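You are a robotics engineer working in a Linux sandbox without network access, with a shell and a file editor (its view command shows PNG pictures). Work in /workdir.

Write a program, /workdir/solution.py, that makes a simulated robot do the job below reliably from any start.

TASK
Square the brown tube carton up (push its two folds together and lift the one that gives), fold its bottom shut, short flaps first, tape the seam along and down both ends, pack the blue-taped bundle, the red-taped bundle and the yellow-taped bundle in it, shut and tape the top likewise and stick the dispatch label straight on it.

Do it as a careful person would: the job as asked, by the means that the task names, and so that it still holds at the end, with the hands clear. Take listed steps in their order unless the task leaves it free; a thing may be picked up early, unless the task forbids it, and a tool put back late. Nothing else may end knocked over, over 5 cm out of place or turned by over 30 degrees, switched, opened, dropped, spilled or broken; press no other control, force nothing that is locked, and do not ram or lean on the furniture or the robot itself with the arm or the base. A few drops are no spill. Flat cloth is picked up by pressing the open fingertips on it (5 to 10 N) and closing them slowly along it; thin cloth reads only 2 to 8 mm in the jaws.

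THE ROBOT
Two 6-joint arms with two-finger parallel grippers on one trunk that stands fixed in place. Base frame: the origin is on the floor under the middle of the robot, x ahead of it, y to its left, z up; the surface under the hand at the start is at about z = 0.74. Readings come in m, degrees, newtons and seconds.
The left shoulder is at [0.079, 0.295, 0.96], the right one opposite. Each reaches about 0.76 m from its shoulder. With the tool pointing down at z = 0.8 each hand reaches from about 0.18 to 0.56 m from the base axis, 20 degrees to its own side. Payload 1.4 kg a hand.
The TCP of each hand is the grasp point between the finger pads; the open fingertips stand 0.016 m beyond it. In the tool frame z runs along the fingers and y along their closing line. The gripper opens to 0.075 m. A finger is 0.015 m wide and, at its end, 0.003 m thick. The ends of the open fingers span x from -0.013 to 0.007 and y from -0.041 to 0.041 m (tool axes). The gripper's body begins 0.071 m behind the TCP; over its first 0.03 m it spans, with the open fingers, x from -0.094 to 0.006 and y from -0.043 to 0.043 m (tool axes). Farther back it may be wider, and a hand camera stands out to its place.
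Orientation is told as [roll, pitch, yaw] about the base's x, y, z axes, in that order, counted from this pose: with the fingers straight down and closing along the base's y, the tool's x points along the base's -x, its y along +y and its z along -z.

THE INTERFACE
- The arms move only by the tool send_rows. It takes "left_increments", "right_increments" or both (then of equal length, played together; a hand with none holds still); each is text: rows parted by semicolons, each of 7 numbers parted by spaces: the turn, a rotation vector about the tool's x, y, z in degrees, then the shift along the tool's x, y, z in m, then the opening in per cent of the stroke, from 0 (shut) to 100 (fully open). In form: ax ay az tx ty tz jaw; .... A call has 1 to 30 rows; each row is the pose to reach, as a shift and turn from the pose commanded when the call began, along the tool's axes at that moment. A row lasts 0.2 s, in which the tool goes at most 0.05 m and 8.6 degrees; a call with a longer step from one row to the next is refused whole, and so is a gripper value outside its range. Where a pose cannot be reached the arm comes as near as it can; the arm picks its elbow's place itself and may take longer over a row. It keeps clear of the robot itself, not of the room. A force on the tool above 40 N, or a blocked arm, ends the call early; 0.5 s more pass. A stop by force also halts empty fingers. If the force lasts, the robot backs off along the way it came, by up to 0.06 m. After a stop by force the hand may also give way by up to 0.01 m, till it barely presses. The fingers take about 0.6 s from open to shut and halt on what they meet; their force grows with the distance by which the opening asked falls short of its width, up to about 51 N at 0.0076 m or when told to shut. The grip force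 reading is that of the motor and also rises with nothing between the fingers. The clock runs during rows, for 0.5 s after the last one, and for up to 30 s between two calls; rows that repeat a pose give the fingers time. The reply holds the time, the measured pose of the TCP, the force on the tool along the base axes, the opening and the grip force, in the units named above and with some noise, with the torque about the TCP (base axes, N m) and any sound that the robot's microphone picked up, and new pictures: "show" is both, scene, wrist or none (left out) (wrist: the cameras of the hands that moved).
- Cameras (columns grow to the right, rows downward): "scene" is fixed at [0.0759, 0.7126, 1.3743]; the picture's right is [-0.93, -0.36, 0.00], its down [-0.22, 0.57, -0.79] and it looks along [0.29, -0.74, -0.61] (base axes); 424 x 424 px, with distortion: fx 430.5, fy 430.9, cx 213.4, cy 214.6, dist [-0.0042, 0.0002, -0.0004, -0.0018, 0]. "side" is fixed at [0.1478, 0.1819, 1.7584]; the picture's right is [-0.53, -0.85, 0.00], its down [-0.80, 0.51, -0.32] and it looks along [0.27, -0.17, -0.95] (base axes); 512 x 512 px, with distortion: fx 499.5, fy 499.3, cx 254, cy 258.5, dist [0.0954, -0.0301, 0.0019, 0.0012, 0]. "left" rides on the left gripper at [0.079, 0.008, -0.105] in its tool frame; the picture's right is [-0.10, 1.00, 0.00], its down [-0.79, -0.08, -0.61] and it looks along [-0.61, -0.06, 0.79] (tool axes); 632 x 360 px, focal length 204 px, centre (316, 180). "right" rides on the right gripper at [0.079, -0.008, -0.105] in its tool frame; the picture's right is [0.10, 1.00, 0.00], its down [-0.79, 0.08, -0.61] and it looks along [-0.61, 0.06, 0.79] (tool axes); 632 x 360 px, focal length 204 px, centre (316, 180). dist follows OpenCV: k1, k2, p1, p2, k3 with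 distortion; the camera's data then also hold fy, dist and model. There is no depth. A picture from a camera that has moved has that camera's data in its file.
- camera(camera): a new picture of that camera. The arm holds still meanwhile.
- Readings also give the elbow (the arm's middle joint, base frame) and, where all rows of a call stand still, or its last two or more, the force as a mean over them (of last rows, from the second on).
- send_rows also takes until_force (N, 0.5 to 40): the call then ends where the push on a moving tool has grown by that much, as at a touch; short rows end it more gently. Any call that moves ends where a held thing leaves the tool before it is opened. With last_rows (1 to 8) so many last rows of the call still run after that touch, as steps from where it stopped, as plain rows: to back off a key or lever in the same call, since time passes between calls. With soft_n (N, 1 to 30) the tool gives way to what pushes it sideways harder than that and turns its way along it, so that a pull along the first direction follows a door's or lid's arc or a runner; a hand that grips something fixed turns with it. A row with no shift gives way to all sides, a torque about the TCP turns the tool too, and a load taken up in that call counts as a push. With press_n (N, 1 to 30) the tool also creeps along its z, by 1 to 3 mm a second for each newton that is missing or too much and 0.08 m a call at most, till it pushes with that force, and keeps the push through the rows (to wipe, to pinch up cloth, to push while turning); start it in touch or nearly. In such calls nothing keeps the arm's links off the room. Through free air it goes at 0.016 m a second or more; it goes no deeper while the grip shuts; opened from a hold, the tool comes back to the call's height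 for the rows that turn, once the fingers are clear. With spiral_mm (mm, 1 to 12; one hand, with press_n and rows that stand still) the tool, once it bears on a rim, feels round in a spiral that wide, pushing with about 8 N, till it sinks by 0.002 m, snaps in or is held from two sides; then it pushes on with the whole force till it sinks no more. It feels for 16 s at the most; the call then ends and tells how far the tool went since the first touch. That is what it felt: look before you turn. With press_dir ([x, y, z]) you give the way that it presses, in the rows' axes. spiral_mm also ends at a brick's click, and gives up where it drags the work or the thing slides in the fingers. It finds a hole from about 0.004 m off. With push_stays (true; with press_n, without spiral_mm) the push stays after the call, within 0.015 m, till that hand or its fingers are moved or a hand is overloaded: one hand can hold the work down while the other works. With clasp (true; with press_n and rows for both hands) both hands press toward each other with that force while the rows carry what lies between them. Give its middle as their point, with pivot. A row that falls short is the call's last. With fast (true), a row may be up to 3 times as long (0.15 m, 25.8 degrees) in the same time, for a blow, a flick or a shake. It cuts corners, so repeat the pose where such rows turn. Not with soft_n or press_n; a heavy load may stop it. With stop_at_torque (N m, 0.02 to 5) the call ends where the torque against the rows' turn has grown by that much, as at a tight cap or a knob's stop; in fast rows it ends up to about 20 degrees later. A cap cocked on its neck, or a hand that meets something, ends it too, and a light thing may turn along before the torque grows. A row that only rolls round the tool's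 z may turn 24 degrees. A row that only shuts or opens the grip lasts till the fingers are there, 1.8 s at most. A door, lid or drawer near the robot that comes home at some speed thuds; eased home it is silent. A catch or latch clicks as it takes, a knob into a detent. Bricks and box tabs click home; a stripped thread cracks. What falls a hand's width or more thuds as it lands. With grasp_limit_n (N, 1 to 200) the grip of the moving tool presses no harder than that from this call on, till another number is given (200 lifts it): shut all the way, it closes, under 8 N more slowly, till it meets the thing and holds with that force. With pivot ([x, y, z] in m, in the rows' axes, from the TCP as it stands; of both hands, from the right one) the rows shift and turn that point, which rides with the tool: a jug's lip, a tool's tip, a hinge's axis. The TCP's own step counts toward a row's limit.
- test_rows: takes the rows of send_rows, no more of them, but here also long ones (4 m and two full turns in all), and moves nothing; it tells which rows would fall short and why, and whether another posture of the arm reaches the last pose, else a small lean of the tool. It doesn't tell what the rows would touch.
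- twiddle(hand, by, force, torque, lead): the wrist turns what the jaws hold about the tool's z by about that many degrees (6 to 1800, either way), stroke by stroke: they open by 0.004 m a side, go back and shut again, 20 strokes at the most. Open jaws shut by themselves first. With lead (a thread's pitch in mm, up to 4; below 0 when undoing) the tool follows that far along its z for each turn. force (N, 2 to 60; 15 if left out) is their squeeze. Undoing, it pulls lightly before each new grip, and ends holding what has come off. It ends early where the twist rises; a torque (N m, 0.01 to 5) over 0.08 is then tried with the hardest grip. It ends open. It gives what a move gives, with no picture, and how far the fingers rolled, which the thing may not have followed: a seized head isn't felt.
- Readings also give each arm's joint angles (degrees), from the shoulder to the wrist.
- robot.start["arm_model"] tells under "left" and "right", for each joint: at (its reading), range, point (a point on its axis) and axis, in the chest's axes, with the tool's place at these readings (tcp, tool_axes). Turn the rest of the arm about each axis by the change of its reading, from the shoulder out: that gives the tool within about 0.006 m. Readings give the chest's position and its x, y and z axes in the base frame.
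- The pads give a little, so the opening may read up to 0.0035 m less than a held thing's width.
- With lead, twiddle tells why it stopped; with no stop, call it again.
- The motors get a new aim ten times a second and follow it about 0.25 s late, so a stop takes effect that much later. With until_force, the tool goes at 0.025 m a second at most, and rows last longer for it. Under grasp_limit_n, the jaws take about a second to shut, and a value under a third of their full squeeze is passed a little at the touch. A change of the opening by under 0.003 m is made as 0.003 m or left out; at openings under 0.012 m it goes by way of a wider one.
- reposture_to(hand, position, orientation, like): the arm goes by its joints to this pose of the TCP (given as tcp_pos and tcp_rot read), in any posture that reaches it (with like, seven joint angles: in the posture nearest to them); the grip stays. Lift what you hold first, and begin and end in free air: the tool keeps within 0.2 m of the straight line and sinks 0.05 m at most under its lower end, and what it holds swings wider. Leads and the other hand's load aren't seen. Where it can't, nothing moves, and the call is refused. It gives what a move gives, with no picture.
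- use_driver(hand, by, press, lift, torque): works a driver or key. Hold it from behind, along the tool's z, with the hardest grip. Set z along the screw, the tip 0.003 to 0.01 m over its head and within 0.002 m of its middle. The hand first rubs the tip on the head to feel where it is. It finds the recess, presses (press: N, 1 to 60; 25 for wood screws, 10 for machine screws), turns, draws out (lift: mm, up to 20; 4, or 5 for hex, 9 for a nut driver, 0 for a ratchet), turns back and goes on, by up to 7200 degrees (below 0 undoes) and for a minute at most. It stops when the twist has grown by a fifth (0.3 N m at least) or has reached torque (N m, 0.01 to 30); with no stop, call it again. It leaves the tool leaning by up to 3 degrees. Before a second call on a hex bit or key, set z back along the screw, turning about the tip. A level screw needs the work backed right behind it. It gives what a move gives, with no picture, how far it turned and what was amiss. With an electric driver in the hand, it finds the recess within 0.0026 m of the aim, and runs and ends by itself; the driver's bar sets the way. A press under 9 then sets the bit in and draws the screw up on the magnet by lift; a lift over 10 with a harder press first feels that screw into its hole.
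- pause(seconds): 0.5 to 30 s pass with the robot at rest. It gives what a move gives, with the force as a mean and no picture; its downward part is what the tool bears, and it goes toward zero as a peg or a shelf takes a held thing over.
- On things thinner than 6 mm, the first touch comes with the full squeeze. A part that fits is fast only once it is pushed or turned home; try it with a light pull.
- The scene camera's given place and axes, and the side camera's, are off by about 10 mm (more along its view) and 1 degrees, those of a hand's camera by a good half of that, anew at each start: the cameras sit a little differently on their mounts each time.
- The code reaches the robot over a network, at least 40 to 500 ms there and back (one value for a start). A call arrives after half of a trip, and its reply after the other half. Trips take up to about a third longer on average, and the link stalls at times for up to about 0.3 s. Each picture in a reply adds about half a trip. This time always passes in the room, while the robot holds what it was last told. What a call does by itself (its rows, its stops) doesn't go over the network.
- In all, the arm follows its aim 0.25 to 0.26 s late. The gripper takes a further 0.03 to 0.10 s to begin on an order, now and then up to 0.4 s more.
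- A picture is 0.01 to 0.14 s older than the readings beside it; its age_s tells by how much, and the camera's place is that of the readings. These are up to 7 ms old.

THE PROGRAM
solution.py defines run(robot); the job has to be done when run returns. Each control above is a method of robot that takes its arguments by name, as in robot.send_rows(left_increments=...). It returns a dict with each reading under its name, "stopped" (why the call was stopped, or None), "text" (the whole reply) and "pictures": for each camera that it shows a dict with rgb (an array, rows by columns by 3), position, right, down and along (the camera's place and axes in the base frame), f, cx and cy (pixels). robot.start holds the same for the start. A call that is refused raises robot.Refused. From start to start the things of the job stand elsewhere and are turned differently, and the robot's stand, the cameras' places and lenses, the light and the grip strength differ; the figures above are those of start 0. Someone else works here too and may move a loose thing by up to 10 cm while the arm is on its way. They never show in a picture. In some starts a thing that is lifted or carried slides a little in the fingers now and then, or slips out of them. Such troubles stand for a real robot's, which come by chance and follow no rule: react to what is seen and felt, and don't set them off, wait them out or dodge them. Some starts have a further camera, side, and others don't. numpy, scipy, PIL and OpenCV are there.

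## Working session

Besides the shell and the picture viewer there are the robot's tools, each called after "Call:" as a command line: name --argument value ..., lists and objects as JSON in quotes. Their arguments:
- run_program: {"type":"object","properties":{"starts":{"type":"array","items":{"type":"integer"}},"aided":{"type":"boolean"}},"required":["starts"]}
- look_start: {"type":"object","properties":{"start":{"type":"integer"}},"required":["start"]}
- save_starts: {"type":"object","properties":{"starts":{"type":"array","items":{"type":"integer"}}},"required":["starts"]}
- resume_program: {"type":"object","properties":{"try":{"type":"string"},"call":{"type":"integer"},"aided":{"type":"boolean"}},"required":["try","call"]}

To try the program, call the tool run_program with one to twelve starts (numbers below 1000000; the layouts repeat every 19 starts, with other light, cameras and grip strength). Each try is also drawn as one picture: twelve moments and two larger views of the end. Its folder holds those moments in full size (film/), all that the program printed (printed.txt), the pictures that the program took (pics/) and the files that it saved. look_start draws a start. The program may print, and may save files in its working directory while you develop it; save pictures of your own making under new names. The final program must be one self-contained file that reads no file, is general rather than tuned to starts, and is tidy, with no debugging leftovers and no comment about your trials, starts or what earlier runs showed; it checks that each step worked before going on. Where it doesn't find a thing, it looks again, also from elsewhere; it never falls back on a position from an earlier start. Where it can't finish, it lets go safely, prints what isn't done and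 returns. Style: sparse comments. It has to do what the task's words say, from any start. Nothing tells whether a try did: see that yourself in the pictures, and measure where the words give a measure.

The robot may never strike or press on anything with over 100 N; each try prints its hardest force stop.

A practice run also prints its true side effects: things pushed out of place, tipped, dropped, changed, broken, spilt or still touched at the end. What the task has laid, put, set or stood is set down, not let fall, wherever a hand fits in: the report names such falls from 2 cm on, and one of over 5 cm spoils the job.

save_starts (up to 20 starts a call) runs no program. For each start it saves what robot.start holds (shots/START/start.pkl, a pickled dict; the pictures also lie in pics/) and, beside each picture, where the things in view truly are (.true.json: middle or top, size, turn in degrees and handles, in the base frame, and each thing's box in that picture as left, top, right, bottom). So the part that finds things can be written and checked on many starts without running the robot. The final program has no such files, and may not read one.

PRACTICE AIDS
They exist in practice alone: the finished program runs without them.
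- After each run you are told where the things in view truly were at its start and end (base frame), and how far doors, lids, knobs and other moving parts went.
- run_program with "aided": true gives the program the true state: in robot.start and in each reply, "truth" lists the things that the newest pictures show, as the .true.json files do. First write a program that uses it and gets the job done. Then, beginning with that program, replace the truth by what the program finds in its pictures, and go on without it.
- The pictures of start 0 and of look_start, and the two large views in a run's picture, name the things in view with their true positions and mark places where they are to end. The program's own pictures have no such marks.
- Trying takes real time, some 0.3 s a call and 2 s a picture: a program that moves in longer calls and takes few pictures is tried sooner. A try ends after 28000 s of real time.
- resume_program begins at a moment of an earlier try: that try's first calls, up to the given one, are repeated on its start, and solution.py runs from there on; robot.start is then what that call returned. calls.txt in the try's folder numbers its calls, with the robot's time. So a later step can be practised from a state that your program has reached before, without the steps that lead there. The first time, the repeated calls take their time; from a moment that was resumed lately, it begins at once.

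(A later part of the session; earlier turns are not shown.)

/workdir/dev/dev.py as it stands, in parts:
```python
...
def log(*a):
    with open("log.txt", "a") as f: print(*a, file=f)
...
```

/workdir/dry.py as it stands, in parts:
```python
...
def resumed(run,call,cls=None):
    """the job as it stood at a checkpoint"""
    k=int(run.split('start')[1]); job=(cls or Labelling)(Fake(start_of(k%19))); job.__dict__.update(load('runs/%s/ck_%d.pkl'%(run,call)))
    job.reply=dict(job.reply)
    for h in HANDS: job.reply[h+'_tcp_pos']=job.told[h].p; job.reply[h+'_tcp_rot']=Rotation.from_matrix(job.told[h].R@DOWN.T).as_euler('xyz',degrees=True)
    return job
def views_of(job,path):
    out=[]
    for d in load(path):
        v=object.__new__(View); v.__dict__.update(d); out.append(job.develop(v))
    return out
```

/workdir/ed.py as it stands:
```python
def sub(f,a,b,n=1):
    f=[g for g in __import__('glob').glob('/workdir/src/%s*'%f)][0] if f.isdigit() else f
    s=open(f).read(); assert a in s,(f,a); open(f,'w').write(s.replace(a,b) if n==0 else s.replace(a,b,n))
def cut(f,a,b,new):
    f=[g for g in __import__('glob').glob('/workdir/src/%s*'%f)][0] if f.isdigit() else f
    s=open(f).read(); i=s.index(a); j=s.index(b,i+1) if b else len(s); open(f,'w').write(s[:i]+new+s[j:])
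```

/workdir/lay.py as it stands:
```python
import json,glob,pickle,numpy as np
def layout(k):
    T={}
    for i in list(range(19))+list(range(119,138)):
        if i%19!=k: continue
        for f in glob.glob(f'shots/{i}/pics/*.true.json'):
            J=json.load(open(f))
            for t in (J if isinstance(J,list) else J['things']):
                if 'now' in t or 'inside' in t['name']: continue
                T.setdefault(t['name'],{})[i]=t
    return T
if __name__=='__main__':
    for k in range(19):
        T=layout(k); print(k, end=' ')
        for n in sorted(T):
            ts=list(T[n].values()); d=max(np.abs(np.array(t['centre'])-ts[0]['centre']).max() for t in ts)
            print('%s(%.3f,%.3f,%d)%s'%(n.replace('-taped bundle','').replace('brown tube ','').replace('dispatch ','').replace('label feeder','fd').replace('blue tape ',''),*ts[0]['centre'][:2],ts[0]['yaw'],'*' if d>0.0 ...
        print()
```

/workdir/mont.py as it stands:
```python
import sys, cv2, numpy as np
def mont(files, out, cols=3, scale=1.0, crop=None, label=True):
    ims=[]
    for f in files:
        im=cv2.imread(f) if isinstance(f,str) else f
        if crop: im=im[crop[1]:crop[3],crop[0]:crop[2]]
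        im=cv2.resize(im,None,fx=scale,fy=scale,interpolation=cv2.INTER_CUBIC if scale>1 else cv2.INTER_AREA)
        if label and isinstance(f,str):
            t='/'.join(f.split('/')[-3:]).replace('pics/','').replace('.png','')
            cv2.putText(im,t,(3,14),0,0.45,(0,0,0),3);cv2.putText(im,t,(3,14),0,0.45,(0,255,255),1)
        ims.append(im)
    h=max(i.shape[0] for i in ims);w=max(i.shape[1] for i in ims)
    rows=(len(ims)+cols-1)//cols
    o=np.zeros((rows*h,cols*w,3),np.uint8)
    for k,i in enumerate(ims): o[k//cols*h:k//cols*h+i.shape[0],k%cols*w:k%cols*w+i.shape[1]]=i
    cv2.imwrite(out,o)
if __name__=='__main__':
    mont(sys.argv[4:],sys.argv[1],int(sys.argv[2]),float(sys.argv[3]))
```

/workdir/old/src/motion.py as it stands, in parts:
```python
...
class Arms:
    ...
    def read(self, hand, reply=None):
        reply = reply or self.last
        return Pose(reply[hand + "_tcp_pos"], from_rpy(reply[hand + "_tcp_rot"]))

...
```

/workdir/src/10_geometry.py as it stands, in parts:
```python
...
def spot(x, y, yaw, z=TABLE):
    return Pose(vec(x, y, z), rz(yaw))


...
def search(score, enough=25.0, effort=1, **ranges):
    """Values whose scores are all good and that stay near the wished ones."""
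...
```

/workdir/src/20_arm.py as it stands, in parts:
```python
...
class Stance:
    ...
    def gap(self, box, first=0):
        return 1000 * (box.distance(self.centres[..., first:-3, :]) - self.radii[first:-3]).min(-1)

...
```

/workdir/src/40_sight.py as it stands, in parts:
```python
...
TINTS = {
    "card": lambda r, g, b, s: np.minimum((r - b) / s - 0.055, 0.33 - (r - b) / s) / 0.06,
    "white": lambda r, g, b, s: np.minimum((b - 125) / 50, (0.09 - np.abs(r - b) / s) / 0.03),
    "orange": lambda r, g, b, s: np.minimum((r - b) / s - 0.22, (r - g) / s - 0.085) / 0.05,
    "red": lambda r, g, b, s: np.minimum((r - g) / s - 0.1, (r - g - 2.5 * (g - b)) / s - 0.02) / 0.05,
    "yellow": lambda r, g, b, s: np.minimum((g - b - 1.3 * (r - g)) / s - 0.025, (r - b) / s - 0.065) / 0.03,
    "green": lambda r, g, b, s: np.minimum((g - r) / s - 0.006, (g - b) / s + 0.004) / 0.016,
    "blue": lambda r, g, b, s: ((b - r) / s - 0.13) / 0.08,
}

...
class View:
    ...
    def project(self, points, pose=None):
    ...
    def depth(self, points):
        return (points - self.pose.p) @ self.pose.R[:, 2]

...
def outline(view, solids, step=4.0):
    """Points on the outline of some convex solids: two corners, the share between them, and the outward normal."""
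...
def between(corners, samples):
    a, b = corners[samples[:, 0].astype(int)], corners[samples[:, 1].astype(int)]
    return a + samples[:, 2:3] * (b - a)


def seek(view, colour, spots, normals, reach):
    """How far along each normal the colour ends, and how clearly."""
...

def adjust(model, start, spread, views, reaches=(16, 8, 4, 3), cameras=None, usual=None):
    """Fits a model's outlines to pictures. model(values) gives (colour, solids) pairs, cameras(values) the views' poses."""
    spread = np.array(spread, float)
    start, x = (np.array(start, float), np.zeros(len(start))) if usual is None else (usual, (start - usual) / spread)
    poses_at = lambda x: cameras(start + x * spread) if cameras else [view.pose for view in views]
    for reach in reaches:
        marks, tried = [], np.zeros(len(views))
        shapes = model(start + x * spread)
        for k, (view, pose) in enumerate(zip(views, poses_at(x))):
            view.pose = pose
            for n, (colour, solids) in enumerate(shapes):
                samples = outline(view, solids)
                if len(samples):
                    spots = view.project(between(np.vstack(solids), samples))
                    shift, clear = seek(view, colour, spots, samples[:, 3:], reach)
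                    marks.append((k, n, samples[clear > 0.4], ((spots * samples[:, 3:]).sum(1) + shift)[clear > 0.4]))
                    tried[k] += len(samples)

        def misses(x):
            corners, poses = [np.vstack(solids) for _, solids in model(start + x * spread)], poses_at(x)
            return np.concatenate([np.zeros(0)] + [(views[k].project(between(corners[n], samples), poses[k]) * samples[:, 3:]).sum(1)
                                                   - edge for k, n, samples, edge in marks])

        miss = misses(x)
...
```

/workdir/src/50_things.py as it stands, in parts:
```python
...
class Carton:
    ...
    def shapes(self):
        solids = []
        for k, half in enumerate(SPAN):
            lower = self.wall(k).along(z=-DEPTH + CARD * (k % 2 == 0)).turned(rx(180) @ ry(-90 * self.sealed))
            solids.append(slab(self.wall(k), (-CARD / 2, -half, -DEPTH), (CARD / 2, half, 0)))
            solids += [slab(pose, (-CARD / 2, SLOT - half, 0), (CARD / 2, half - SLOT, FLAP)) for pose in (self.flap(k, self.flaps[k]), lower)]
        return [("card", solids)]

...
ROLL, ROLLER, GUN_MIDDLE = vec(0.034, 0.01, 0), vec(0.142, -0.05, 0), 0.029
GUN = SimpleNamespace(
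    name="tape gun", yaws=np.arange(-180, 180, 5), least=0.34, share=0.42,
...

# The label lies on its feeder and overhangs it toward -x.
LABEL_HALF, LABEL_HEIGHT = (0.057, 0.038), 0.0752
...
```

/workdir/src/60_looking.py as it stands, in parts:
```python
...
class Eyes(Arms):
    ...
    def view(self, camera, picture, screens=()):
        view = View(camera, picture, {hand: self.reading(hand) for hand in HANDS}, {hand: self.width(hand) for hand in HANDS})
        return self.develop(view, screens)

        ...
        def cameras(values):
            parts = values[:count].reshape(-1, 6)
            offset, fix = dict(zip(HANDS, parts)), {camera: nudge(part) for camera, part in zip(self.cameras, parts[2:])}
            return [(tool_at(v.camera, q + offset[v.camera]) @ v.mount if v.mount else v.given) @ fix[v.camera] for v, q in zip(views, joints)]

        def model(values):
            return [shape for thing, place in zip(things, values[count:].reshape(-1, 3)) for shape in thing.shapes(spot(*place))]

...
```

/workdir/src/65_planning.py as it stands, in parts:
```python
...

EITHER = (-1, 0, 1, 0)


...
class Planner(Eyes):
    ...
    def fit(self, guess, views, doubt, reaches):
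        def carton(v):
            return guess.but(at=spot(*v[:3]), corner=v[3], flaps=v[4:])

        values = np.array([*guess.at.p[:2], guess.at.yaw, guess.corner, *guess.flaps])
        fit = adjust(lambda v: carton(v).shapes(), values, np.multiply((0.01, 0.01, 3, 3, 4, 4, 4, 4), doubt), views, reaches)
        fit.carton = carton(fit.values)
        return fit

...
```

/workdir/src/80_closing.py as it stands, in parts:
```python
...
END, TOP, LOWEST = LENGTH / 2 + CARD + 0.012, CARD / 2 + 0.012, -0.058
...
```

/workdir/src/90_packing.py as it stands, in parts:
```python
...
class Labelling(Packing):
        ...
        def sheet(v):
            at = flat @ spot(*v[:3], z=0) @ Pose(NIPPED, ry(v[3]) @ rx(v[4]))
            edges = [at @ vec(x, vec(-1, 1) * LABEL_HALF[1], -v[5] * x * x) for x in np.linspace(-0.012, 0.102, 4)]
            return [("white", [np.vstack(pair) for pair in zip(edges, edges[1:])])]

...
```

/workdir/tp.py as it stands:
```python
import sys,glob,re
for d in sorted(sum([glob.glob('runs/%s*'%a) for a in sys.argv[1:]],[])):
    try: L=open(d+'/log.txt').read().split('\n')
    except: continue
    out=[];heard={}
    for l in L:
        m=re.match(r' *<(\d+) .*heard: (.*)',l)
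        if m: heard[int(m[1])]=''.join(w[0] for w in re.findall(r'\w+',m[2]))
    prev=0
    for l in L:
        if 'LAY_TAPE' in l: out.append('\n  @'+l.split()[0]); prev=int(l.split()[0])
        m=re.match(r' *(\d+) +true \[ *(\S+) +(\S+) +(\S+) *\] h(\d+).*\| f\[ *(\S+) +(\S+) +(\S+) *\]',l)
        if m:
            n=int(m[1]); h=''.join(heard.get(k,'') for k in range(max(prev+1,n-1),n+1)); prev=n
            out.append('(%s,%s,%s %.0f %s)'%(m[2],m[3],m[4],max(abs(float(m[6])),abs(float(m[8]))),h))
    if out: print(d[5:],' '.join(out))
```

```bash
cd /workdir && python3 - <<'E'
from ed import *
sub('40','''    "blue": lambda r, g, b, s: ((b - r) / s - 0.13) / 0.08,
''','''    "blue": lambda r, g, b, s: np.minimum(((b - r) / s - 0.075) / 0.06, (b - 95) / 30),
    "navy": lambda r, g, b, s: ((b - r) / s - 0.13) / 0.08,
''')
s=open('src/50_things.py').read()
a=s.index('GUN = SimpleNamespace'); b=s.index('# The label lies')
s=s[:a]+s[a:b].replace('"blue"','"navy"')+s[b:]
open('src/50_things.py','w').write(s)
E
cat lib.py | head -20; ./py t5.py | sed 's/band.*table\[[^]]*\] \[[^]]*\]//'; ./rg 135_start27 296 330 170 '^ *[0-9]* [LR]\[' | head -20;  ./rg 135_start28 280 330 170 '^ *[0-9]* [LR]\[' | head -20
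```

```text
import glob as _g
for _f in sorted(_g.glob('/workdir/src/*.py'))+['/workdir/dev/dev.py']: exec(compile(open(_f).read(),_f,'exec'))
class Fake:
    class Refused(Exception): pass
    def __init__(self,start): self.start=start
def start_of(n): return pickle.load(open('/workdir/shots/%d/start.pkl'%n,'rb'))
def draw(v,shapes,name='',dim=True):
    im=np.uint8(np.clip(v.rgb[...,::-1],0,255)).copy()
    if dim:
        m=cv2.resize(np.uint8(v.front<3),None,fx=4,fy=4,interpolation=cv2.INTER_NEAREST)[:im.shape[0],:im.shape[1]]
        im[:m.shape[0],:m.shape[1]][(m-cv2.erode(m,np.ones((3,3),np.uint8)))>0]=(255,0,255)
    for col,sol in shapes:
        s=outline(v,sol)
        if len(s):
            for p in v.project(between(np.vstack(sol),s)): cv2.circle(im,tuple(np.round(p).astype(int)),1,(0,255,0),-1)
    cv2.putText(im,name,(5,15),0,0.5,(0,255,255)); return im
def sheet(ims,cols,out='/workdir/v/m.png',scale=1):
    H=max(i.shape[0] for i in ims); W=max(i.shape[1] for i in ims); ims=[np.pad(i,((0,H-i.shape[0]),(0,W-i.shape[1]),(0,0))) for i in ims]
    ims+=[ims[0]*0]*(-len(ims)%cols); cv2.imwrite(out,cv2.resize(np.vstack([np.hstack(ims[i:i+cols]) for i in range(0,len(ims),cols)]),None,fx=scale,fy=scale,interpolation=cv2.INTER_AREA))
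19 b0.82/0.18  r0.75/0.18 y0.83/0.18
20 b0.76/0.25  r0.82/0.25 y0.80/0.25
22 b0.70/0.22  r0.78/0.22 y0.86/0.17
25 b0.81/0.25  r0.78/0.25 y0.86/0.25
26 b0.84/0.25  r0.87/0.25 y0.90/0.25
27 b0.79/0.32  r0.73/0.32 y0.78/0.32
28 b0.78/0.22  r0.75/0.22 y0.82/0.22
29 b0.80/0.21  r0.79/0.21 y0.84/0.21
30 b0.60/0.16  r0.74/0.16 y0.67/0.16
31 b0.82/0.24  r0.82/0.24 y0.86/0.24
33 b0.59/0.25  r0.61/0.25 y0.53/0.25
34 b0.76/0.28  r0.68/0.23 y0.59/0.41
 298 grip tape gun [0.7 0.6 -3.5 0.3 -1.9 0.2] share 0.93 n 247 est [0.351 -0.363 0.796] true(0.351 -0.369 0.795 54.0) tilt 0
 298 LAY_TAPE t=545
 298 plan taping 24 [lean=0.473 astride_at=0.0613 astride_swing=-3.15 astride_lean=46.3 aside_at=0.00687 aside_swing=25.3 aside_lean=44.5] 0.5s
 306 inspect False C(0.404 -0.030 152.3) c91 f[86 50 89 51] share [0.55] n 265 true(0.369 -0.105 0.871 -29.0)
 306 TROUBLE in lay_tape: the carton is not where it was
 306 FREE_HANDS t=562
 318 check tape gun True (0.348 -0.366 54.6) true(0.347 -0.371 0.769 54.0)
 324 locate None C(0.401 -0.029 152.6) c89 f[86 50 86 47] share [0.82, 0.41, 0.42, 0.46, 0.67, 0.81, 0.75] n 554 true(0.369 -0.105 0.871 -29.0)
 324 taped False 
 324 plan hauling 21 [lean=79.4 along=0.1] 0.2s
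 324 plan hauling -10 [lean=10 along=0.03] 0.1s
 324 plan hauling 10 [lean=89.3 along=0.0758] 0.1s
 324 plan hauling -193 [lean=10 along=0.03] 0.1s
 324 plan taping 22 [lean=7.93 astride_at=0.0621 astride_swing=-1.29 astride_lean=45.5 aside_at=0.00649 aside_swing=24.2 aside_lean=43.4] 0.9s
 324 plan flattening 41 [along=-0.000795 left_swing=11.7 right_swing=11.2 left_lean=50.4 right_lean=50.2] 0.2s
 324 TAPE t=592
 324 plan taping -24 [lean=-18 astride_at=0.06 astride_swing=0 astride_lean=40 aside_at=0.01 aside_swing=30 aside_lean=35] 0.4s
 324 plan taping -10 [lean=-9 astride_at=0.0601 astride_swing=-0.257 astride_lean=41.4 aside_at=0.00954 aside_swing=29.5 aside_lean=34.9] 0.4s
 324 plan taping 7 [lean=0 astride_at=0.0606 astride_swing=-1.33 astride_lean=43.5 aside_at=0.00886 aside_swing=30.5 aside_lean=37.7] 0.4s
 324 plan taping 24 [lean=10 astride_at=0.0612 astride_swing=-2.13 astride_lean=45.7 aside_at=0.00752 aside_swing=25.7 aside_lean=44.7] 0.4s
 282 check tape gun True (0.331 -0.603 4.2) true(0.343 -0.598 0.769 5.0)
 287 grip tape gun [3.2 0.2 -6. -0.1 3. 0.1] share 0.41 n 87 est [0.336 -0.604 0.806] true(0.345 -0.600 0.796 5.0) tilt 1
 287 LAY_TAPE t=454
 287 plan taping 25 [lean=0.559 astride_at=0.0607 astride_swing=-2.59 astride_lean=47.8 aside_at=0.00175 aside_swing=32 aside_lean=47.6] 0.6s
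 295 inspect False C(0.381 -0.184 140.1) c90 f[89 47 87 49] share [0.59] n 252 true(0.335 -0.241 0.871 -39.0)
 295 TROUBLE in lay_tape: the carton is not where it was
 295 FREE_HANDS t=472
 307 check tape gun False (0.345 -0.612 2.9) true(0.358 -0.607 0.769 4.0)
 313 locate None C(0.378 -0.182 140.7) c89 f[88 48 87 47] share [0.84, 0.39, 0.42, 0.47, 0.69, 0.85, 0.77] n 500 true(0.335 -0.241 0.871 -39.0)
 313 taped False 
 313 plan hauling 20 [lean=86.1 along=0.0962] 0.2s
 313 plan hauling -44 [lean=10 along=0.03] 0.2s
 313 plan hauling 20 [lean=84.7 along=0.0951] 0.2s
 313 plan hauling -153 [lean=10 along=0.1] 0.2s
 313 plan taping 24 [lean=-1.15 astride_at=0.0619 astride_swing=-1.9 astride_lean=47.2 aside_at=0.0031 aside_swing=30.7 aside_lean=45.9] 1.0s
 313 plan flattening 35 [along=0.0114 left_swing=26.7 right_swing=13.9 left_lean=52 right_lean=48.2] 0.2s
 313 TAPE t=500
 313 plan taping -30 [lean=-18 astride_at=0.06 astride_swing=0 astride_lean=40 aside_at=0.01 aside_swing=30 aside_lean=35] 0.5s
 313 plan taping -0 [lean=-9 astride_at=0.0608 astride_swing=-0.329 astride_lean=43.4 aside_at=0.0122 aside_swing=33.2 aside_lean=38.3] 0.5s
 313 plan taping 22 [lean=0 astride_at=0.06 astride_swing=-1.56 astride_lean=46.9 aside_at=0.00564 aside_swing=30.8 aside_lean=44.9] 0.5s
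```

```bash
cd /workdir && python3 mont.py v/m.png 1 0.8 runs/135_start27/o_0306.jpg runs/135_start28/o_0295.jpg runs/135_start28/o_0313.jpg
```

```text
(no output)
```

View /workdir/v/m.png

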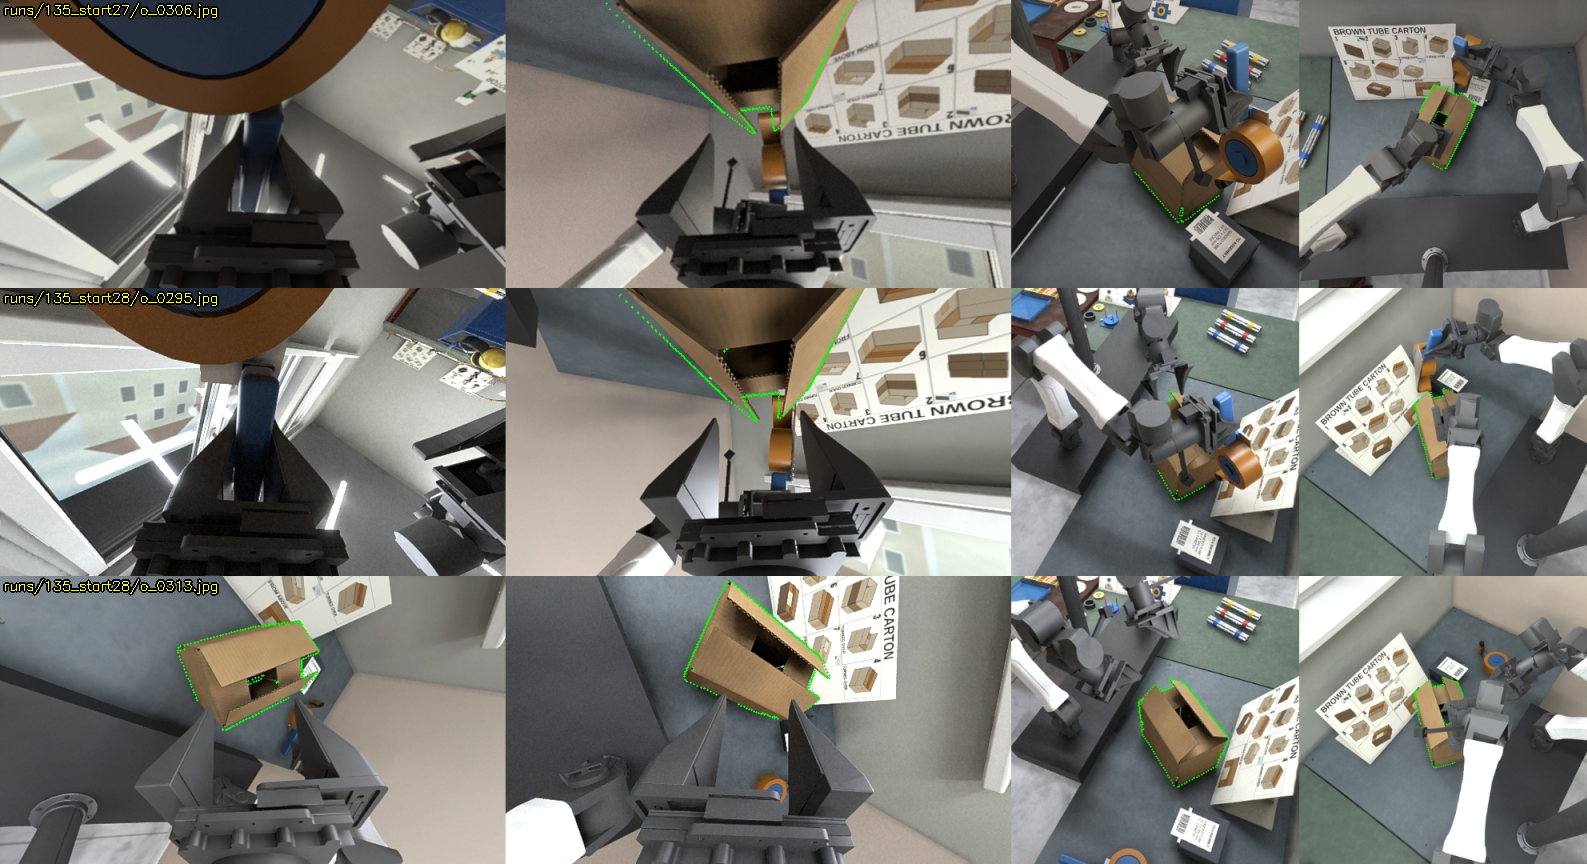

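```bash
cd /workdir && cat > ins.py <<'E'
"""saved inspections of a batch: yields (run, call, job, carton, views)"""
from dry import *
import re,glob,os
def inspections(batch,keep=lambda share:True,every=1):
    n=0
    for d in sorted(glob.glob('runs/%s_start*'%batch)):
        run=d[5:]; cks=sorted(int(f.split('ck_')[1][:-4]) for f in glob.glob(d+'/ck_*.pkl'))
        for l in open(d+'/log.txt'):
            m=re.match(r' *(\d+) +inspect (\w+) (\w)\((\S+) (\S+) (\S+)\) c(\S+) f\[(.*?)\] share \[(.*?)\]',l)
            if not m: continue
            share=float(m[9].split(',')[-1]); call=int(m[1]); n+=1
            if not keep(share) or n%every: continue
            job=resumed(run,max(c for c in cks if c<call)); cls=Lying if m[3]=='L' else Carton
            carton=cls(spot(float(m[4]),float(m[5]),float(m[6])),float(m[7]),[float(x) for x in m[8].split()],job.carton.sealed)
            yield run,call,share,job,carton,views_of(job,d+'/v_%d.pkl'%call)
E
cat > t5.py <<'E'
from ins import *
import lib
T={'old':TINTS['card'],
 'a':lambda r,g,b,s: np.minimum(((r-b)/s-0.05)/0.1,(0.33-(r-b)/s)/0.06),
 'b':lambda r,g,b,s: np.minimum(((r-b)/s-0.075)/0.06,(0.33-(r-b)/s)/0.06),
 'c':lambda r,g,b,s: np.minimum(((g-b)/s-0.035)/0.035,(0.33-(r-b)/s)/0.06),
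 'd':lambda r,g,b,s: np.minimum(((g-b)/s-0.03)/0.05,(0.33-(r-b)/s)/0.06)}
for keep,every in ((lambda s:s<0.68,1),(lambda s:s>=0.68,12)):
    res=[]
    for run,call,share,job,carton,views in inspections('135',keep,every):
        row=[share]
        for k,f in T.items():
            TINTS['card']=f
            for v in views: v.tints={}
            row.append(job.fit(carton,views,1,(10,5,3)).share)
        res.append(row)
    res=np.array(res); print(len(res),list(T)); print(res.mean(0).round(2),np.percentile(res,10,axis=0).round(2),res.min(0).round(2))
E
time ./py t5.py
```

```text
52 ['old', 'a', 'b', 'c', 'd']
[0.59 0.57 0.57 0.57 0.57 0.57] [0.49 0.41 0.41 0.41 0.42 0.41] [0.14 0.09 0.08 0.08 0.08 0.07]
37 ['old', 'a', 'b', 'c', 'd']
[0.85 0.84 0.84 0.84 0.84 0.84] [0.73 0.72 0.71 0.72 0.72 0.72] [0.68 0.67 0.68 0.68 0.69 0.69]
real	0m35.439s
user	0m34.445s
sys	0m0.776s
```

```bash
cd /workdir && cat >> ins.py <<'E'
def marked(v,shapes):
    im=np.uint8(np.clip(v.rgb[...,::-1],0,255)).copy()
    for col,sol in shapes:
        s=outline(v,sol)
        if len(s):
            p=v.project(between(np.vstack(sol),s)); shift,clear=seek(v,col,p,s[:,3:],3)
            for q,a,b in zip(p,shift,clear): cv2.circle(im,tuple(np.round(q).astype(int)),2,(0,0,255) if b<=0.4 else (0,255,255) if abs(a)>2.5 else (0,255,0),-1)
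    return cv2.resize(im,None,fx=300/im.shape[0],fy=300/im.shape[0])
E
cat > t5.py <<'E'
from ins import *
rows=[]
for run,call,share,job,carton,views in inspections('135',lambda s:0.4<s<0.62,1):
    print(run[9:],call,share,end='; ')
    if (run[9:],call) in (('27',306),('28',295),('28',542)) or len(rows)<5 and call%3==0:
        f=job.fit(carton,views,1,(10,5,3)); im=np.hstack([marked(v,f.carton.shapes()) for v in views if len(outline(v,f.carton.shapes()[0][1]))]); cv2.putText(im,'%s %d %.2f'%(run,call,f.share),(5,15),0,0.5,(0,255,255)); rows.append(im)
sheet(rows[:6],1,scale=0.85)
E
time ./py t5.py
```

```text
19 286 0.61; 19 361 0.6; 19 493 0.61; 20 618 0.41; 25 830 0.49; 27 306 0.55; 27 342 0.61; 27 410 0.61; 28 295 0.59; 28 330 0.59; 28 365 0.59; 28 400 0.6; 28 733 0.51; 28 768 0.49; 28 803 0.51; 28 871 0.52; 28 929 0.54; 31 394 0.61; 31 684 0.58; 31 750 0.61; 34 370 0.58; 34 454 0.61; 
real	0m2.951s
user	0m2.650s
sys	0m0.286s
```

View /workdir/v/m.png

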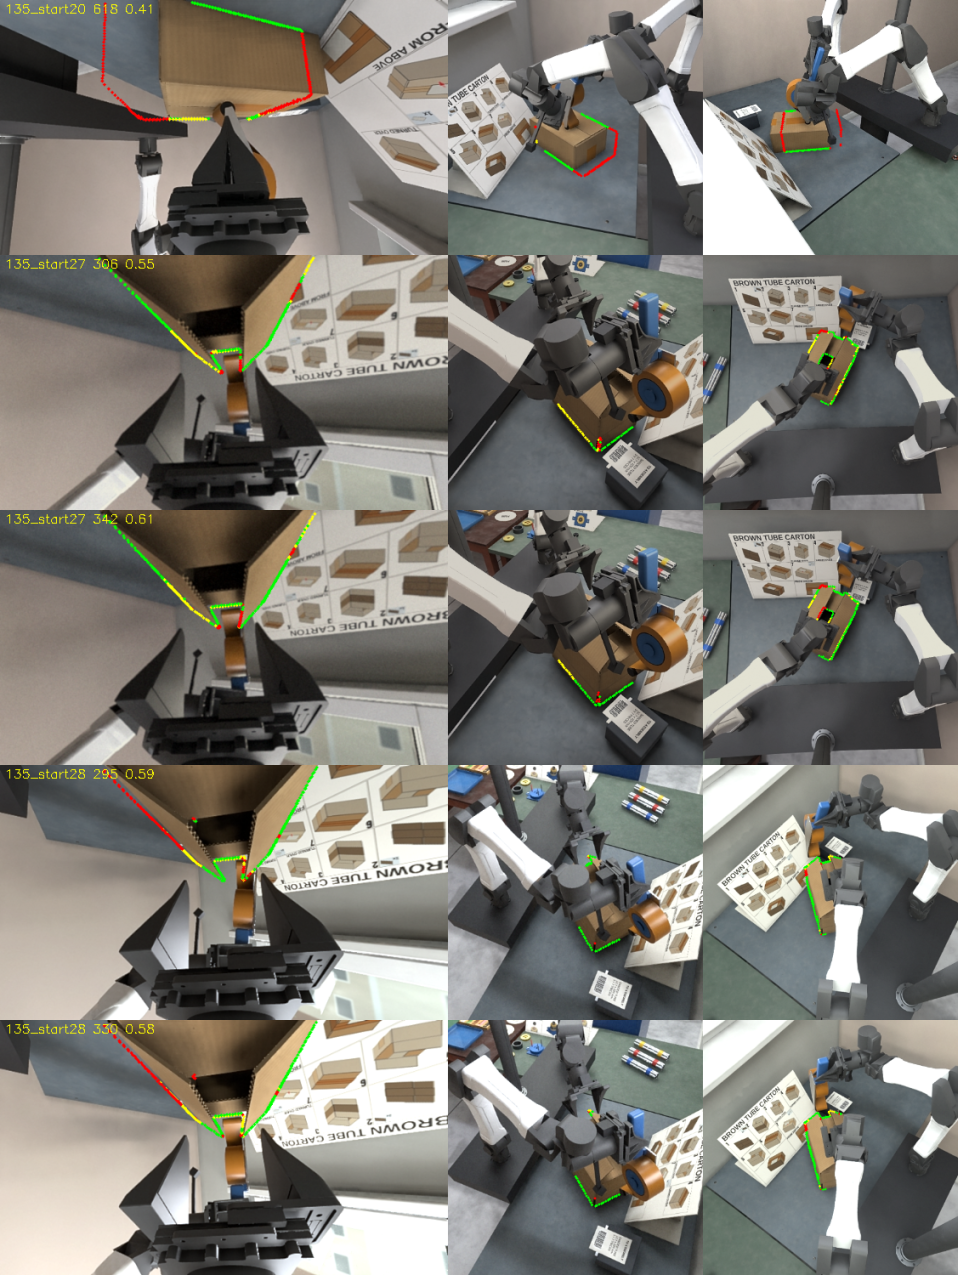

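```bash
cd /workdir && python3 - <<'E'
from ed import *
sub('40','def adjust(model, start, spread, views, reaches=(16, 8, 4, 3), cameras=None, usual=None):\n    """Fits a model\'s outlines to pictures. model(values) gives (colour, solids) pairs, cameras(values) the views\' poses."""',
'def adjust(model, start, spread, views, reaches=(16, 8, 4, 3), cameras=None, usual=None, finest=0.0):\n    """Fits a model\'s outlines to pictures. model(values) gives (colour, solids) pairs, cameras(values) the views\' poses.\n\n    Misses count in pixels, but close to a camera in no finer steps than the finest length."""')
sub('40','''                    spots = view.project(between(np.vstack(solids), samples))
                    shift, clear = seek(view, colour, spots, samples[:, 3:], reach)
''','''                    points = between(np.vstack(solids), samples)
                    spots, grain = view.project(points), np.maximum(1, finest * view.focal[0] / view.depth(points))[:, None]
                    shift, clear = seek(view, colour, spots, samples[:, 3:] * grain, reach)
                    samples[:, 3:] /= grain
''')
sub('65','doubt), views, reaches)','doubt), views, reaches, finest=FINEST)')
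sub('65','EITHER = (-1, 0, 1, 0)','EITHER = (-1, 0, 1, 0)\nFINEST = 0.0012')
E
cat > t5.py <<'E'
from ins import *
import lib
for keep,every in ((lambda s:0.4<s<0.68,1),(lambda s:s>=0.68,12)):
    res=[]; mv=[]
    for run,call,share,job,carton,views in inspections('135',keep,every):
        row=[share]; m=[]
        for f in (0,0.0009,0.0012,0.0016):
            lib.FINEST=f; r=job.fit(carton,views,1,(20,10,5,3)); row.append(r.share); m.append(1000*r.carton.at.gap(carton.at)[0])
        res.append(row); mv.append(m)
        if row[3]<0.62: print(run[9:],call,np.round(row,2),end='; ')
    res=np.array(res); print(len(res)); print(res.mean(0).round(2),np.percentile(res,10,axis=0).round(2),np.mean(mv,0).round(1))
E
time ./py t5.py; python3 tp.py 135_start30 135_start29 135_start20 2>&1 | cut -c1-420 | head -40
```

```text
19 493 [0.61 0.47 0.47 0.48 0.48]; 20 618 [0.41 0.41 0.41 0.41 0.41]; 20 653 [0.62 0.61 0.61 0.61 0.62]; 27 306 [0.55 0.55 0.56 0.57 0.59]; 27 433 [0.63 0.54 0.54 0.54 0.55]; 28 295 [0.59 0.6  0.6  0.6  0.67]; 28 330 [0.59 0.58 0.58 0.59 0.66]; 28 365 [0.59 0.61 0.61 0.61 0.69]; 28 400 [0.6  0.6  0.6  0.61 0.69]; 28 491 [0.67 0.55 0.55 0.55 0.56]; 28 733 [0.51 0.53 0.51 0.53 0.53]; 28 768 [0.49 0.49 0.49 0.5  0.5 ]; 28 803 [0.51 0.51 0.51 0.51 0.52]; 28 871 [0.52 0.53 0.53 0.53 0.53]; 28 929 [0.54 0.53 0.54 0.54 0.55]; 29 407 [0.66 0.41 0.41 0.42 0.43]; 31 394 [0.61 0.39 0.39 0.4  0.4 ]; 31 684 [0.58 0.59 0.57 0.58 0.6 ]; 31 750 [0.61 0.6  0.61 0.62 0.7 ]; 34 370 [0.58 0.6  0.56 0.61 0.61]; 34 530 [0.67 0.44 0.45 0.45 0.47]; 49
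[0.61 0.6  0.61 0.62 0.65] [0.52 0.49 0.49 0.49 0.49] [1.7 1.9 1.8 1.9]
37
[0.85 0.84 0.86 0.87 0.89] [0.73 0.72 0.73 0.76 0.79] [0.6 0.7 0.8 1. ]
135_start20 
  @296 (-141,1,-48 1 ) (-137,3,-44 2 ) (-135,3,-44 5 r) (-136,7,-27 5 r) (-137,5,-7 5 r) (-128,1,8 2 ) (-132,3,18 1 ) (-124,1,28 0 ) (-111,1,28 1 ) (-96,6,15 1 ) (-96,6,13 8 r) (-55,3,13 7 r) (-17,2,13 7 r) (30,3,13 8 rr) (69,4,13 8 rr) (106,2,13 8 rr) (143,12,-33 2 ) (134,4,7 1 ) (145,0,16 1 ) (157,-1,6 1 ) (155,0,-14 0 ) (141,5,-10 1 ) (134,1,-13 6 r) (135,-2,-25 4 r) (135,-2,-57 5 r) (134,-2,-55 4 ) (135,-4,-55 3 
  @582 (-143,-11,-36 2 ) (-137,-7,-34 1 ) (-135,-7,-36 6 r) (-137,-7,-21 6 r) (-81,-21,11 4 r) (-68,-15,11 2 ) (-77,-4,16 1 ) (-70,-6,26 1 ) (-56,-9,28 1 ) (-47,-2,16 1 ) (-42,3,10 8 sr) (-6,3,10 6 r) (30,-3,11 6 r) (75,-5,11 7 rr) (111,-6,11 6 rr) (175,6,-35 1 ) (190,-7,-31 1 ) (180,-7,9 0 ) (194,-6,15 1 ) (205,-6,2 1 ) (206,-7,-13 0 ) (187,1,-9 0 ) (145,18,2 1 ) (144,12,-9 1 ) (142,6,-32 0 ) (140,-8,-34 0 ) (137,-9
  @672 (-140,-11,-37 1 ) (-136,-7,-33 2 ) (-135,-6,-34 6 r) (-134,-3,-23 7 ) (-123,-15,9 5 rr) (-94,-15,11 2 ) (-114,-4,17 0 ) (-108,-6,26 1 ) (-92,-9,28 1 ) (-84,-2,15 1 ) (-78,4,10 8 r) (-40,0,10 7 r) (-2,-3,10 7 r) (31,-3,10 7 rr) (66,-4,11 8 rr) (107,-5,11 7 rr) (145,-3,-14 5 ) (133,-6,8 0 ) (148,-3,15 0 ) (155,-3,4 0 ) (156,-4,-11 0 ) (140,3,-8 1 ) (134,3,-9 7 r) (135,-2,-21 7 r) (137,-6,-44 7 r) (136,-9,-42 5 )
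135_start29 
  @294 (-152,1,-54 3 ) (-138,1,-53 3 ) (-136,0,-54 4 ) (-137,4,-26 5 r) (-138,2,-7 5 r) (-136,0,4 2 ) (-134,3,14 0 ) (-126,1,23 1 ) (-112,0,27 2 ) (-102,4,14 2 ) (-100,2,13 9 r) (-64,0,13 8 r) (-24,-2,13 8 r) (9,-2,14 8 rr) (50,-4,13 6 rr) (95,-6,14 6 rr) (110,-8,17 8 r) (115,-7,19 2 ) (128,-1,15 0 ) (136,-1,3 1 ) (143,-10,-9 1 ) (134,-7,-7 2 ) (135,-5,-11 6 r) (134,-5,-20 6 r) (134,-8,-53 6 r) (135,-7,-56 5 ) (135,-
  @605 (-151,-7,-43 3 ) (-135,-6,-40 4 ) (-136,-5,-43 5 r) (-137,-2,-26 6 r) (-136,-3,-8 6 r) (-128,-9,5 1 ) (-130,2,13 0 ) (-123,-3,21 0 ) (-109,-6,27 3 ) (-100,1,13 2 ) (-99,2,10 8 r) (-71,-3,11 7 r) (-34,-5,10 6 r) (12,-7,11 7 rr) (58,-11,11 6 rr) (100,-11,12 6 rrr) (111,-9,18 4 ) (111,-9,18 4 ) (115,17,43 0 ) (-273,40,-48 0 ) (-276,40,-70 0 ) (-275,40,-70 1 )
135_start30 
  @305 (-150,-1,-48 1 ) (-137,-2,-48 1 ) (-136,-1,-48 5 ) (-136,0,-28 5 r) (-136,0,-7 5 r) (-130,-6,6 1 ) (-131,-3,16 0 ) (-125,-4,25 1 ) (-110,-5,27 0 ) (-101,1,14 1 ) (-98,4,12 9 r) (-63,-3,12 7 r) (-26,-2,12 7 r) (17,0,11 7 rr) (53,-2,12 8 rr) (94,-7,11 7 rr) (109,-6,21 7 r) (118,-6,19 1 ) (135,-6,20 0 ) (144,-5,10 0 ) (146,-7,-4 0 ) (135,-2,-5 1 ) (136,4,0 4 ) (135,-1,-10 4 ) (135,-4,-42 4 ) (136,-9,-45 2 ) (135,
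  @393 (-153,0,-49 1 ) (-138,1,-49 1 ) (-136,-2,-50 5 r) (-137,4,-32 5 r) (-138,4,-15 5 r) (-129,-4,7 1 ) (-133,1,16 1 ) (-124,-1,25 0 ) (-110,-2,27 1 ) (-101,4,12 0 ) (-99,6,12 9 r) (-62,0,12 7 r) (-23,-2,12 7 r) (13,-1,12 8 rr) (49,-6,12 7 rr) (94,-9,11 6 rr) (108,-8,19 7 r) (115,-7,21 2 ) (121,3,23 1 ) (127,6,18 4 ) (134,-7,8 6 ) (134,-15,1 3 ) (134,2,-2 3 ) (136,-4,-11 4 ) (134,-4,-41 4 ) (135,-8,-46 3 ) (136,-11
  @478 (-150,0,-47 0 ) (-138,1,-47 1 ) (-136,5,-54 5 r) (-136,12,-31 5 r) (-138,11,-13 4 r) (-126,3,10 1 ) (-129,9,19 1 ) (-123,7,24 0 ) (-109,4,31 1 ) (-98,13,16 1 ) (-97,15,12 8 r) (-60,6,12 7 r) (-24,5,12 7 r) (15,0,12 8 r) (51,-2,12 7 ) (95,-7,11 6 ) (104,-6,22 6 s) (118,-4,21 1 ) (134,-4,22 0 ) (144,-5,12 1 ) (146,-5,-3 1 ) (135,1,-1 2 ) (136,0,-3 6 r) (135,-3,-11 6 ) (137,-4,-45 6 ) (136,-8,-48 5 ) (135,-8,-46 
  @576 (-151,-1,-49 1 ) (-136,0,-50 1 ) (-136,4,-62 4 r) (-136,7,-35 4 r) (-137,6,-17 4 r) (-125,-3,9 2 ) (-129,4,15 0 ) (-121,4,25 0 ) (-110,2,28 1 ) (-101,8,15 1 ) (-98,10,12 9 r) (-63,5,12 7 r) (-29,4,12 8 r) (13,-1,12 8 rr) (56,-5,11 8 rr) (96,-8,11 6 rr) (109,-7,20 7 r) (118,-8,20 1 ) (136,-5,19 1 ) (146,-5,9 0 ) (148,-7,-7 1 ) (136,0,-3 2 ) (135,7,7 4 r) (125,7,16 4 ) (128,6,14 8 ) (129,-8,13 10 ) (137,-9,-25 3
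  @660 (-148,0,-49 1 ) (-137,-1,-48 1 ) (-137,3,-59 4 r) (-136,9,-37 5 r) (-136,9,-17 5 r) (-125,0,8 1 ) (-131,6,15 0 ) (-123,4,25 1 ) (-111,1,30 2 ) (-102,10,15 1 ) (-100,10,11 8 r) (-65,2,12 7 r) (-32,4,11 7 r) (11,-2,11 8 rr) (54,-2,11 8 rr) (97,-8,11 6 rr) (109,-5,20 7 r) (115,-3,20 2 ) (132,-3,15 0 ) (140,1,4 0 ) (145,-4,-11 1 ) (135,0,-9 2 ) (137,14,3 4 ) (138,11,-5 4 ) (135,5,-35 5 ) (137,-4,-45 4 ) (135,-11,-
  @750 (-151,-1,-47 1 ) (-137,0,-47 2 ) (-137,1,-49 6 r) (-138,6,-29 6 r) (-137,6,-11 6 r) (-123,-2,10 1 ) (-128,5,15 0 ) (-121,3,22 1 ) (-107,0,29 1 ) (-100,11,13 0 ) (-97,15,10 9 r) (-68,4,11 7 r) (-28,0,11 7 r)
real	0m32.093s
user	0m31.350s
sys	0m0.695s
```

```bash
cd /workdir && cat > tq.py <<'E'
"""tq.py BATCH STEP... : true and estimated roller places at some steps of each taping"""
import sys,re,glob
steps=list(map(int,sys.argv[2:]))
for d in sorted(glob.glob('runs/%s*_start*'%sys.argv[1])):
    out=None; snd=''
    for l in open(d+'/log.txt'):
        if 'LAY_TAPE' in l or ' END ' in l:
            if out and len(out)>1: print(out[0],' '.join(out[1+k] for k in steps if 1+k<len(out)))
            out=[d.split('start')[1]+'@'+l.split()[0]]
        h=re.search(r'heard:(.*)',l)
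        if h: snd=''.join(w[0] for w in re.findall(r'\w+',h[1]) if w in('rip','snap'))
        m=re.search(r'true \[(.*?)\] h(\S+) .*est \[(.*?)\] h(\S+) \| f\[(.*?)\]',l)
        if m and out:
            t,e=[list(map(int,m[k].split())) for k in (1,3)]; f=list(map(float,m[5].split()))
            out.append('(%d,%d,%d|%+d,%+d,%+d %.0f%s)'%(*t,*[b-a for a,b in zip(t,e)],(f[0]**2+f[2]**2)**.5,snd)); snd=''
E
python3 tq.py 135 2 3 4 10 15
```

```text
19@394 (-137,5,-50|-3,-3,-2 6) (-137,1,-31|+6,+5,-2 6rr) (-135,0,-9|+5,+5,-3 5r) (-95,-1,14|-7,+6,-5 9r) (110,6,14|-11,-3,-2 9rr)
19@742 (-137,-10,-39|-1,+8,-3 6r) (-136,-8,-27|+0,+9,-2 6) (-137,-8,-7|+1,+10,-1 6r) (-94,-5,10|-7,+9,-3 8r) (109,2,11|-12,-1,-2 8rr)
20@296 (-135,3,-44|-4,+4,-9 6r) (-136,7,-27|+12,+4,-7 5r) (-137,5,-7|+13,+4,-7 5r) (-96,6,13|-1,+5,-9 8r) (106,2,13|-8,+5,-4 9rr)
20@582 (-135,-7,-36|-3,+9,-9 6r) (-137,-7,-21|-1,+10,-8 6r) (-81,-21,11|-8,+11,-8 4r) (-42,3,10|-56,+12,-8 8sr) (175,6,-35|-59,+11,+0 1)
20@672 (-135,-6,-34|-4,+10,-8 7r) (-134,-3,-23|-4,+10,-7 7) (-123,-15,9|-3,+12,-8 6rr) (-78,4,10|-19,+12,-8 8r) (107,-5,11|-9,+8,-3 7rr)
25@445 (-137,-2,-52|+4,+5,-3 6) (-137,-2,-28|+4,+6,-3 5r) (-137,-2,-7|+4,+5,-2 5r) (-99,-1,13|-3,+6,-5 8r) (102,-5,13|-2,+5,-5 7rr)
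25@739 (-136,-7,-44|+4,+8,-3 6r) (-138,-4,-28|+7,+7,-2 6r) (-135,-4,-8|+4,+7,-2 6r) (-95,-2,10|-6,+9,-5 8r) (102,-9,11|-4,+6,-5 7rr)
27@335 (-139,4,-45|+3,+2,-9 5r) (-139,5,-18|+4,+3,-9 6r) (-128,-1,9|+2,+3,-9 5rr) (-88,10,13|-10,+5,-10 8r) (102,4,13|-3,+2,-7 9rr)
28@393 (-137,1,-51|+2,+4,-5 6) (-138,2,-25|+4,+5,-4 6r) (-134,1,-6|+0,+5,-4 6r) (-100,0,14|-2,+6,-6 8r) (104,-2,14|-4,+5,-4 8rr)
29@294 (-136,0,-54|+6,-6,-3 6) (-137,4,-26|+8,-7,-3 5r) (-138,2,-7|+9,-7,-2 5r) (-100,2,13|-2,-5,-4 9r) (95,-6,14|+4,+0,-4 7rr)
29@605 (-136,-5,-43|+7,-2,-3 6r) (-137,-2,-26|+8,-3,-2 6r) (-136,-3,-8|+7,-2,-2 6r) (-99,2,10|-6,+0,-4 8r) (100,-11,12|+2,+0,-4 6rrr)
30@305 (-136,-1,-48|+5,+3,-6 5) (-136,0,-28|+7,+7,-5 5r) (-136,0,-7|+7,+7,-5 5r) (-98,4,12|-2,+7,-7 9r) (94,-7,11|+3,+8,-5 7rr)
30@393 (-136,-2,-50|+10,+5,-5 6r) (-137,4,-32|+25,+3,-5 5r) (-138,4,-15|+26,+3,-4 5r) (-99,6,12|-2,+5,-7 9r) (94,-9,11|+5,+8,-5 6rr)
30@478 (-136,5,-54|+31,-4,-8 5r) (-136,12,-31|+34,-4,-7 5r) (-138,11,-13|+36,-3,-7 5r) (-97,15,12|-3,-2,-9 8r) (95,-7,11|+3,+7,-7 6)
30@576 (-136,4,-62|+44,+1,-5 5r) (-136,7,-35|+45,+2,-4 5r) (-137,6,-17|+46,+2,-4 5r) (-98,10,12|-2,+1,-7 9r) (96,-8,11|+2,+8,-5 6rr)
30@660 (-137,3,-59|+40,+0,-5 5r) (-136,9,-37|+41,+1,-3 5r) (-136,9,-17|+42,+0,-4 5r) (-100,10,11|-2,+2,-6 8r) (97,-8,11|+3,+6,-5 6rr)
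30@750 (-137,1,-49|+11,+0,-6 7r) (-138,6,-29|+14,+1,-5 7r) (-137,6,-11|+13,+0,-5 7r) (-97,15,10|-6,+1,-7 9r)
31@295 (-136,5,-47|-6,+3,-5 6) (-136,6,-25|-5,+5,-4 6r) (-135,5,-3|-5,+5,-5 6r) (-98,5,13|-3,+5,-5 8r) (106,13,14|-10,-4,-1 8rr)
31@648 (-138,5,-37|-3,+3,-6 6r) (-137,8,-24|-2,+4,-5 6) (-132,2,2|-3,+3,-5 6rr) (-89,14,10|-10,+3,-5 8r) (106,11,11|-10,-4,+0 6rr)
34@446 (-137,4,-55|+8,-1,-2 5) (-137,0,-35|+15,+6,+0 5r) (-136,-2,-14|+15,+7,+0 5r) (-101,-2,14|-2,+8,-5 8r) (97,3,14|+2,+2,-3 10rr)
```

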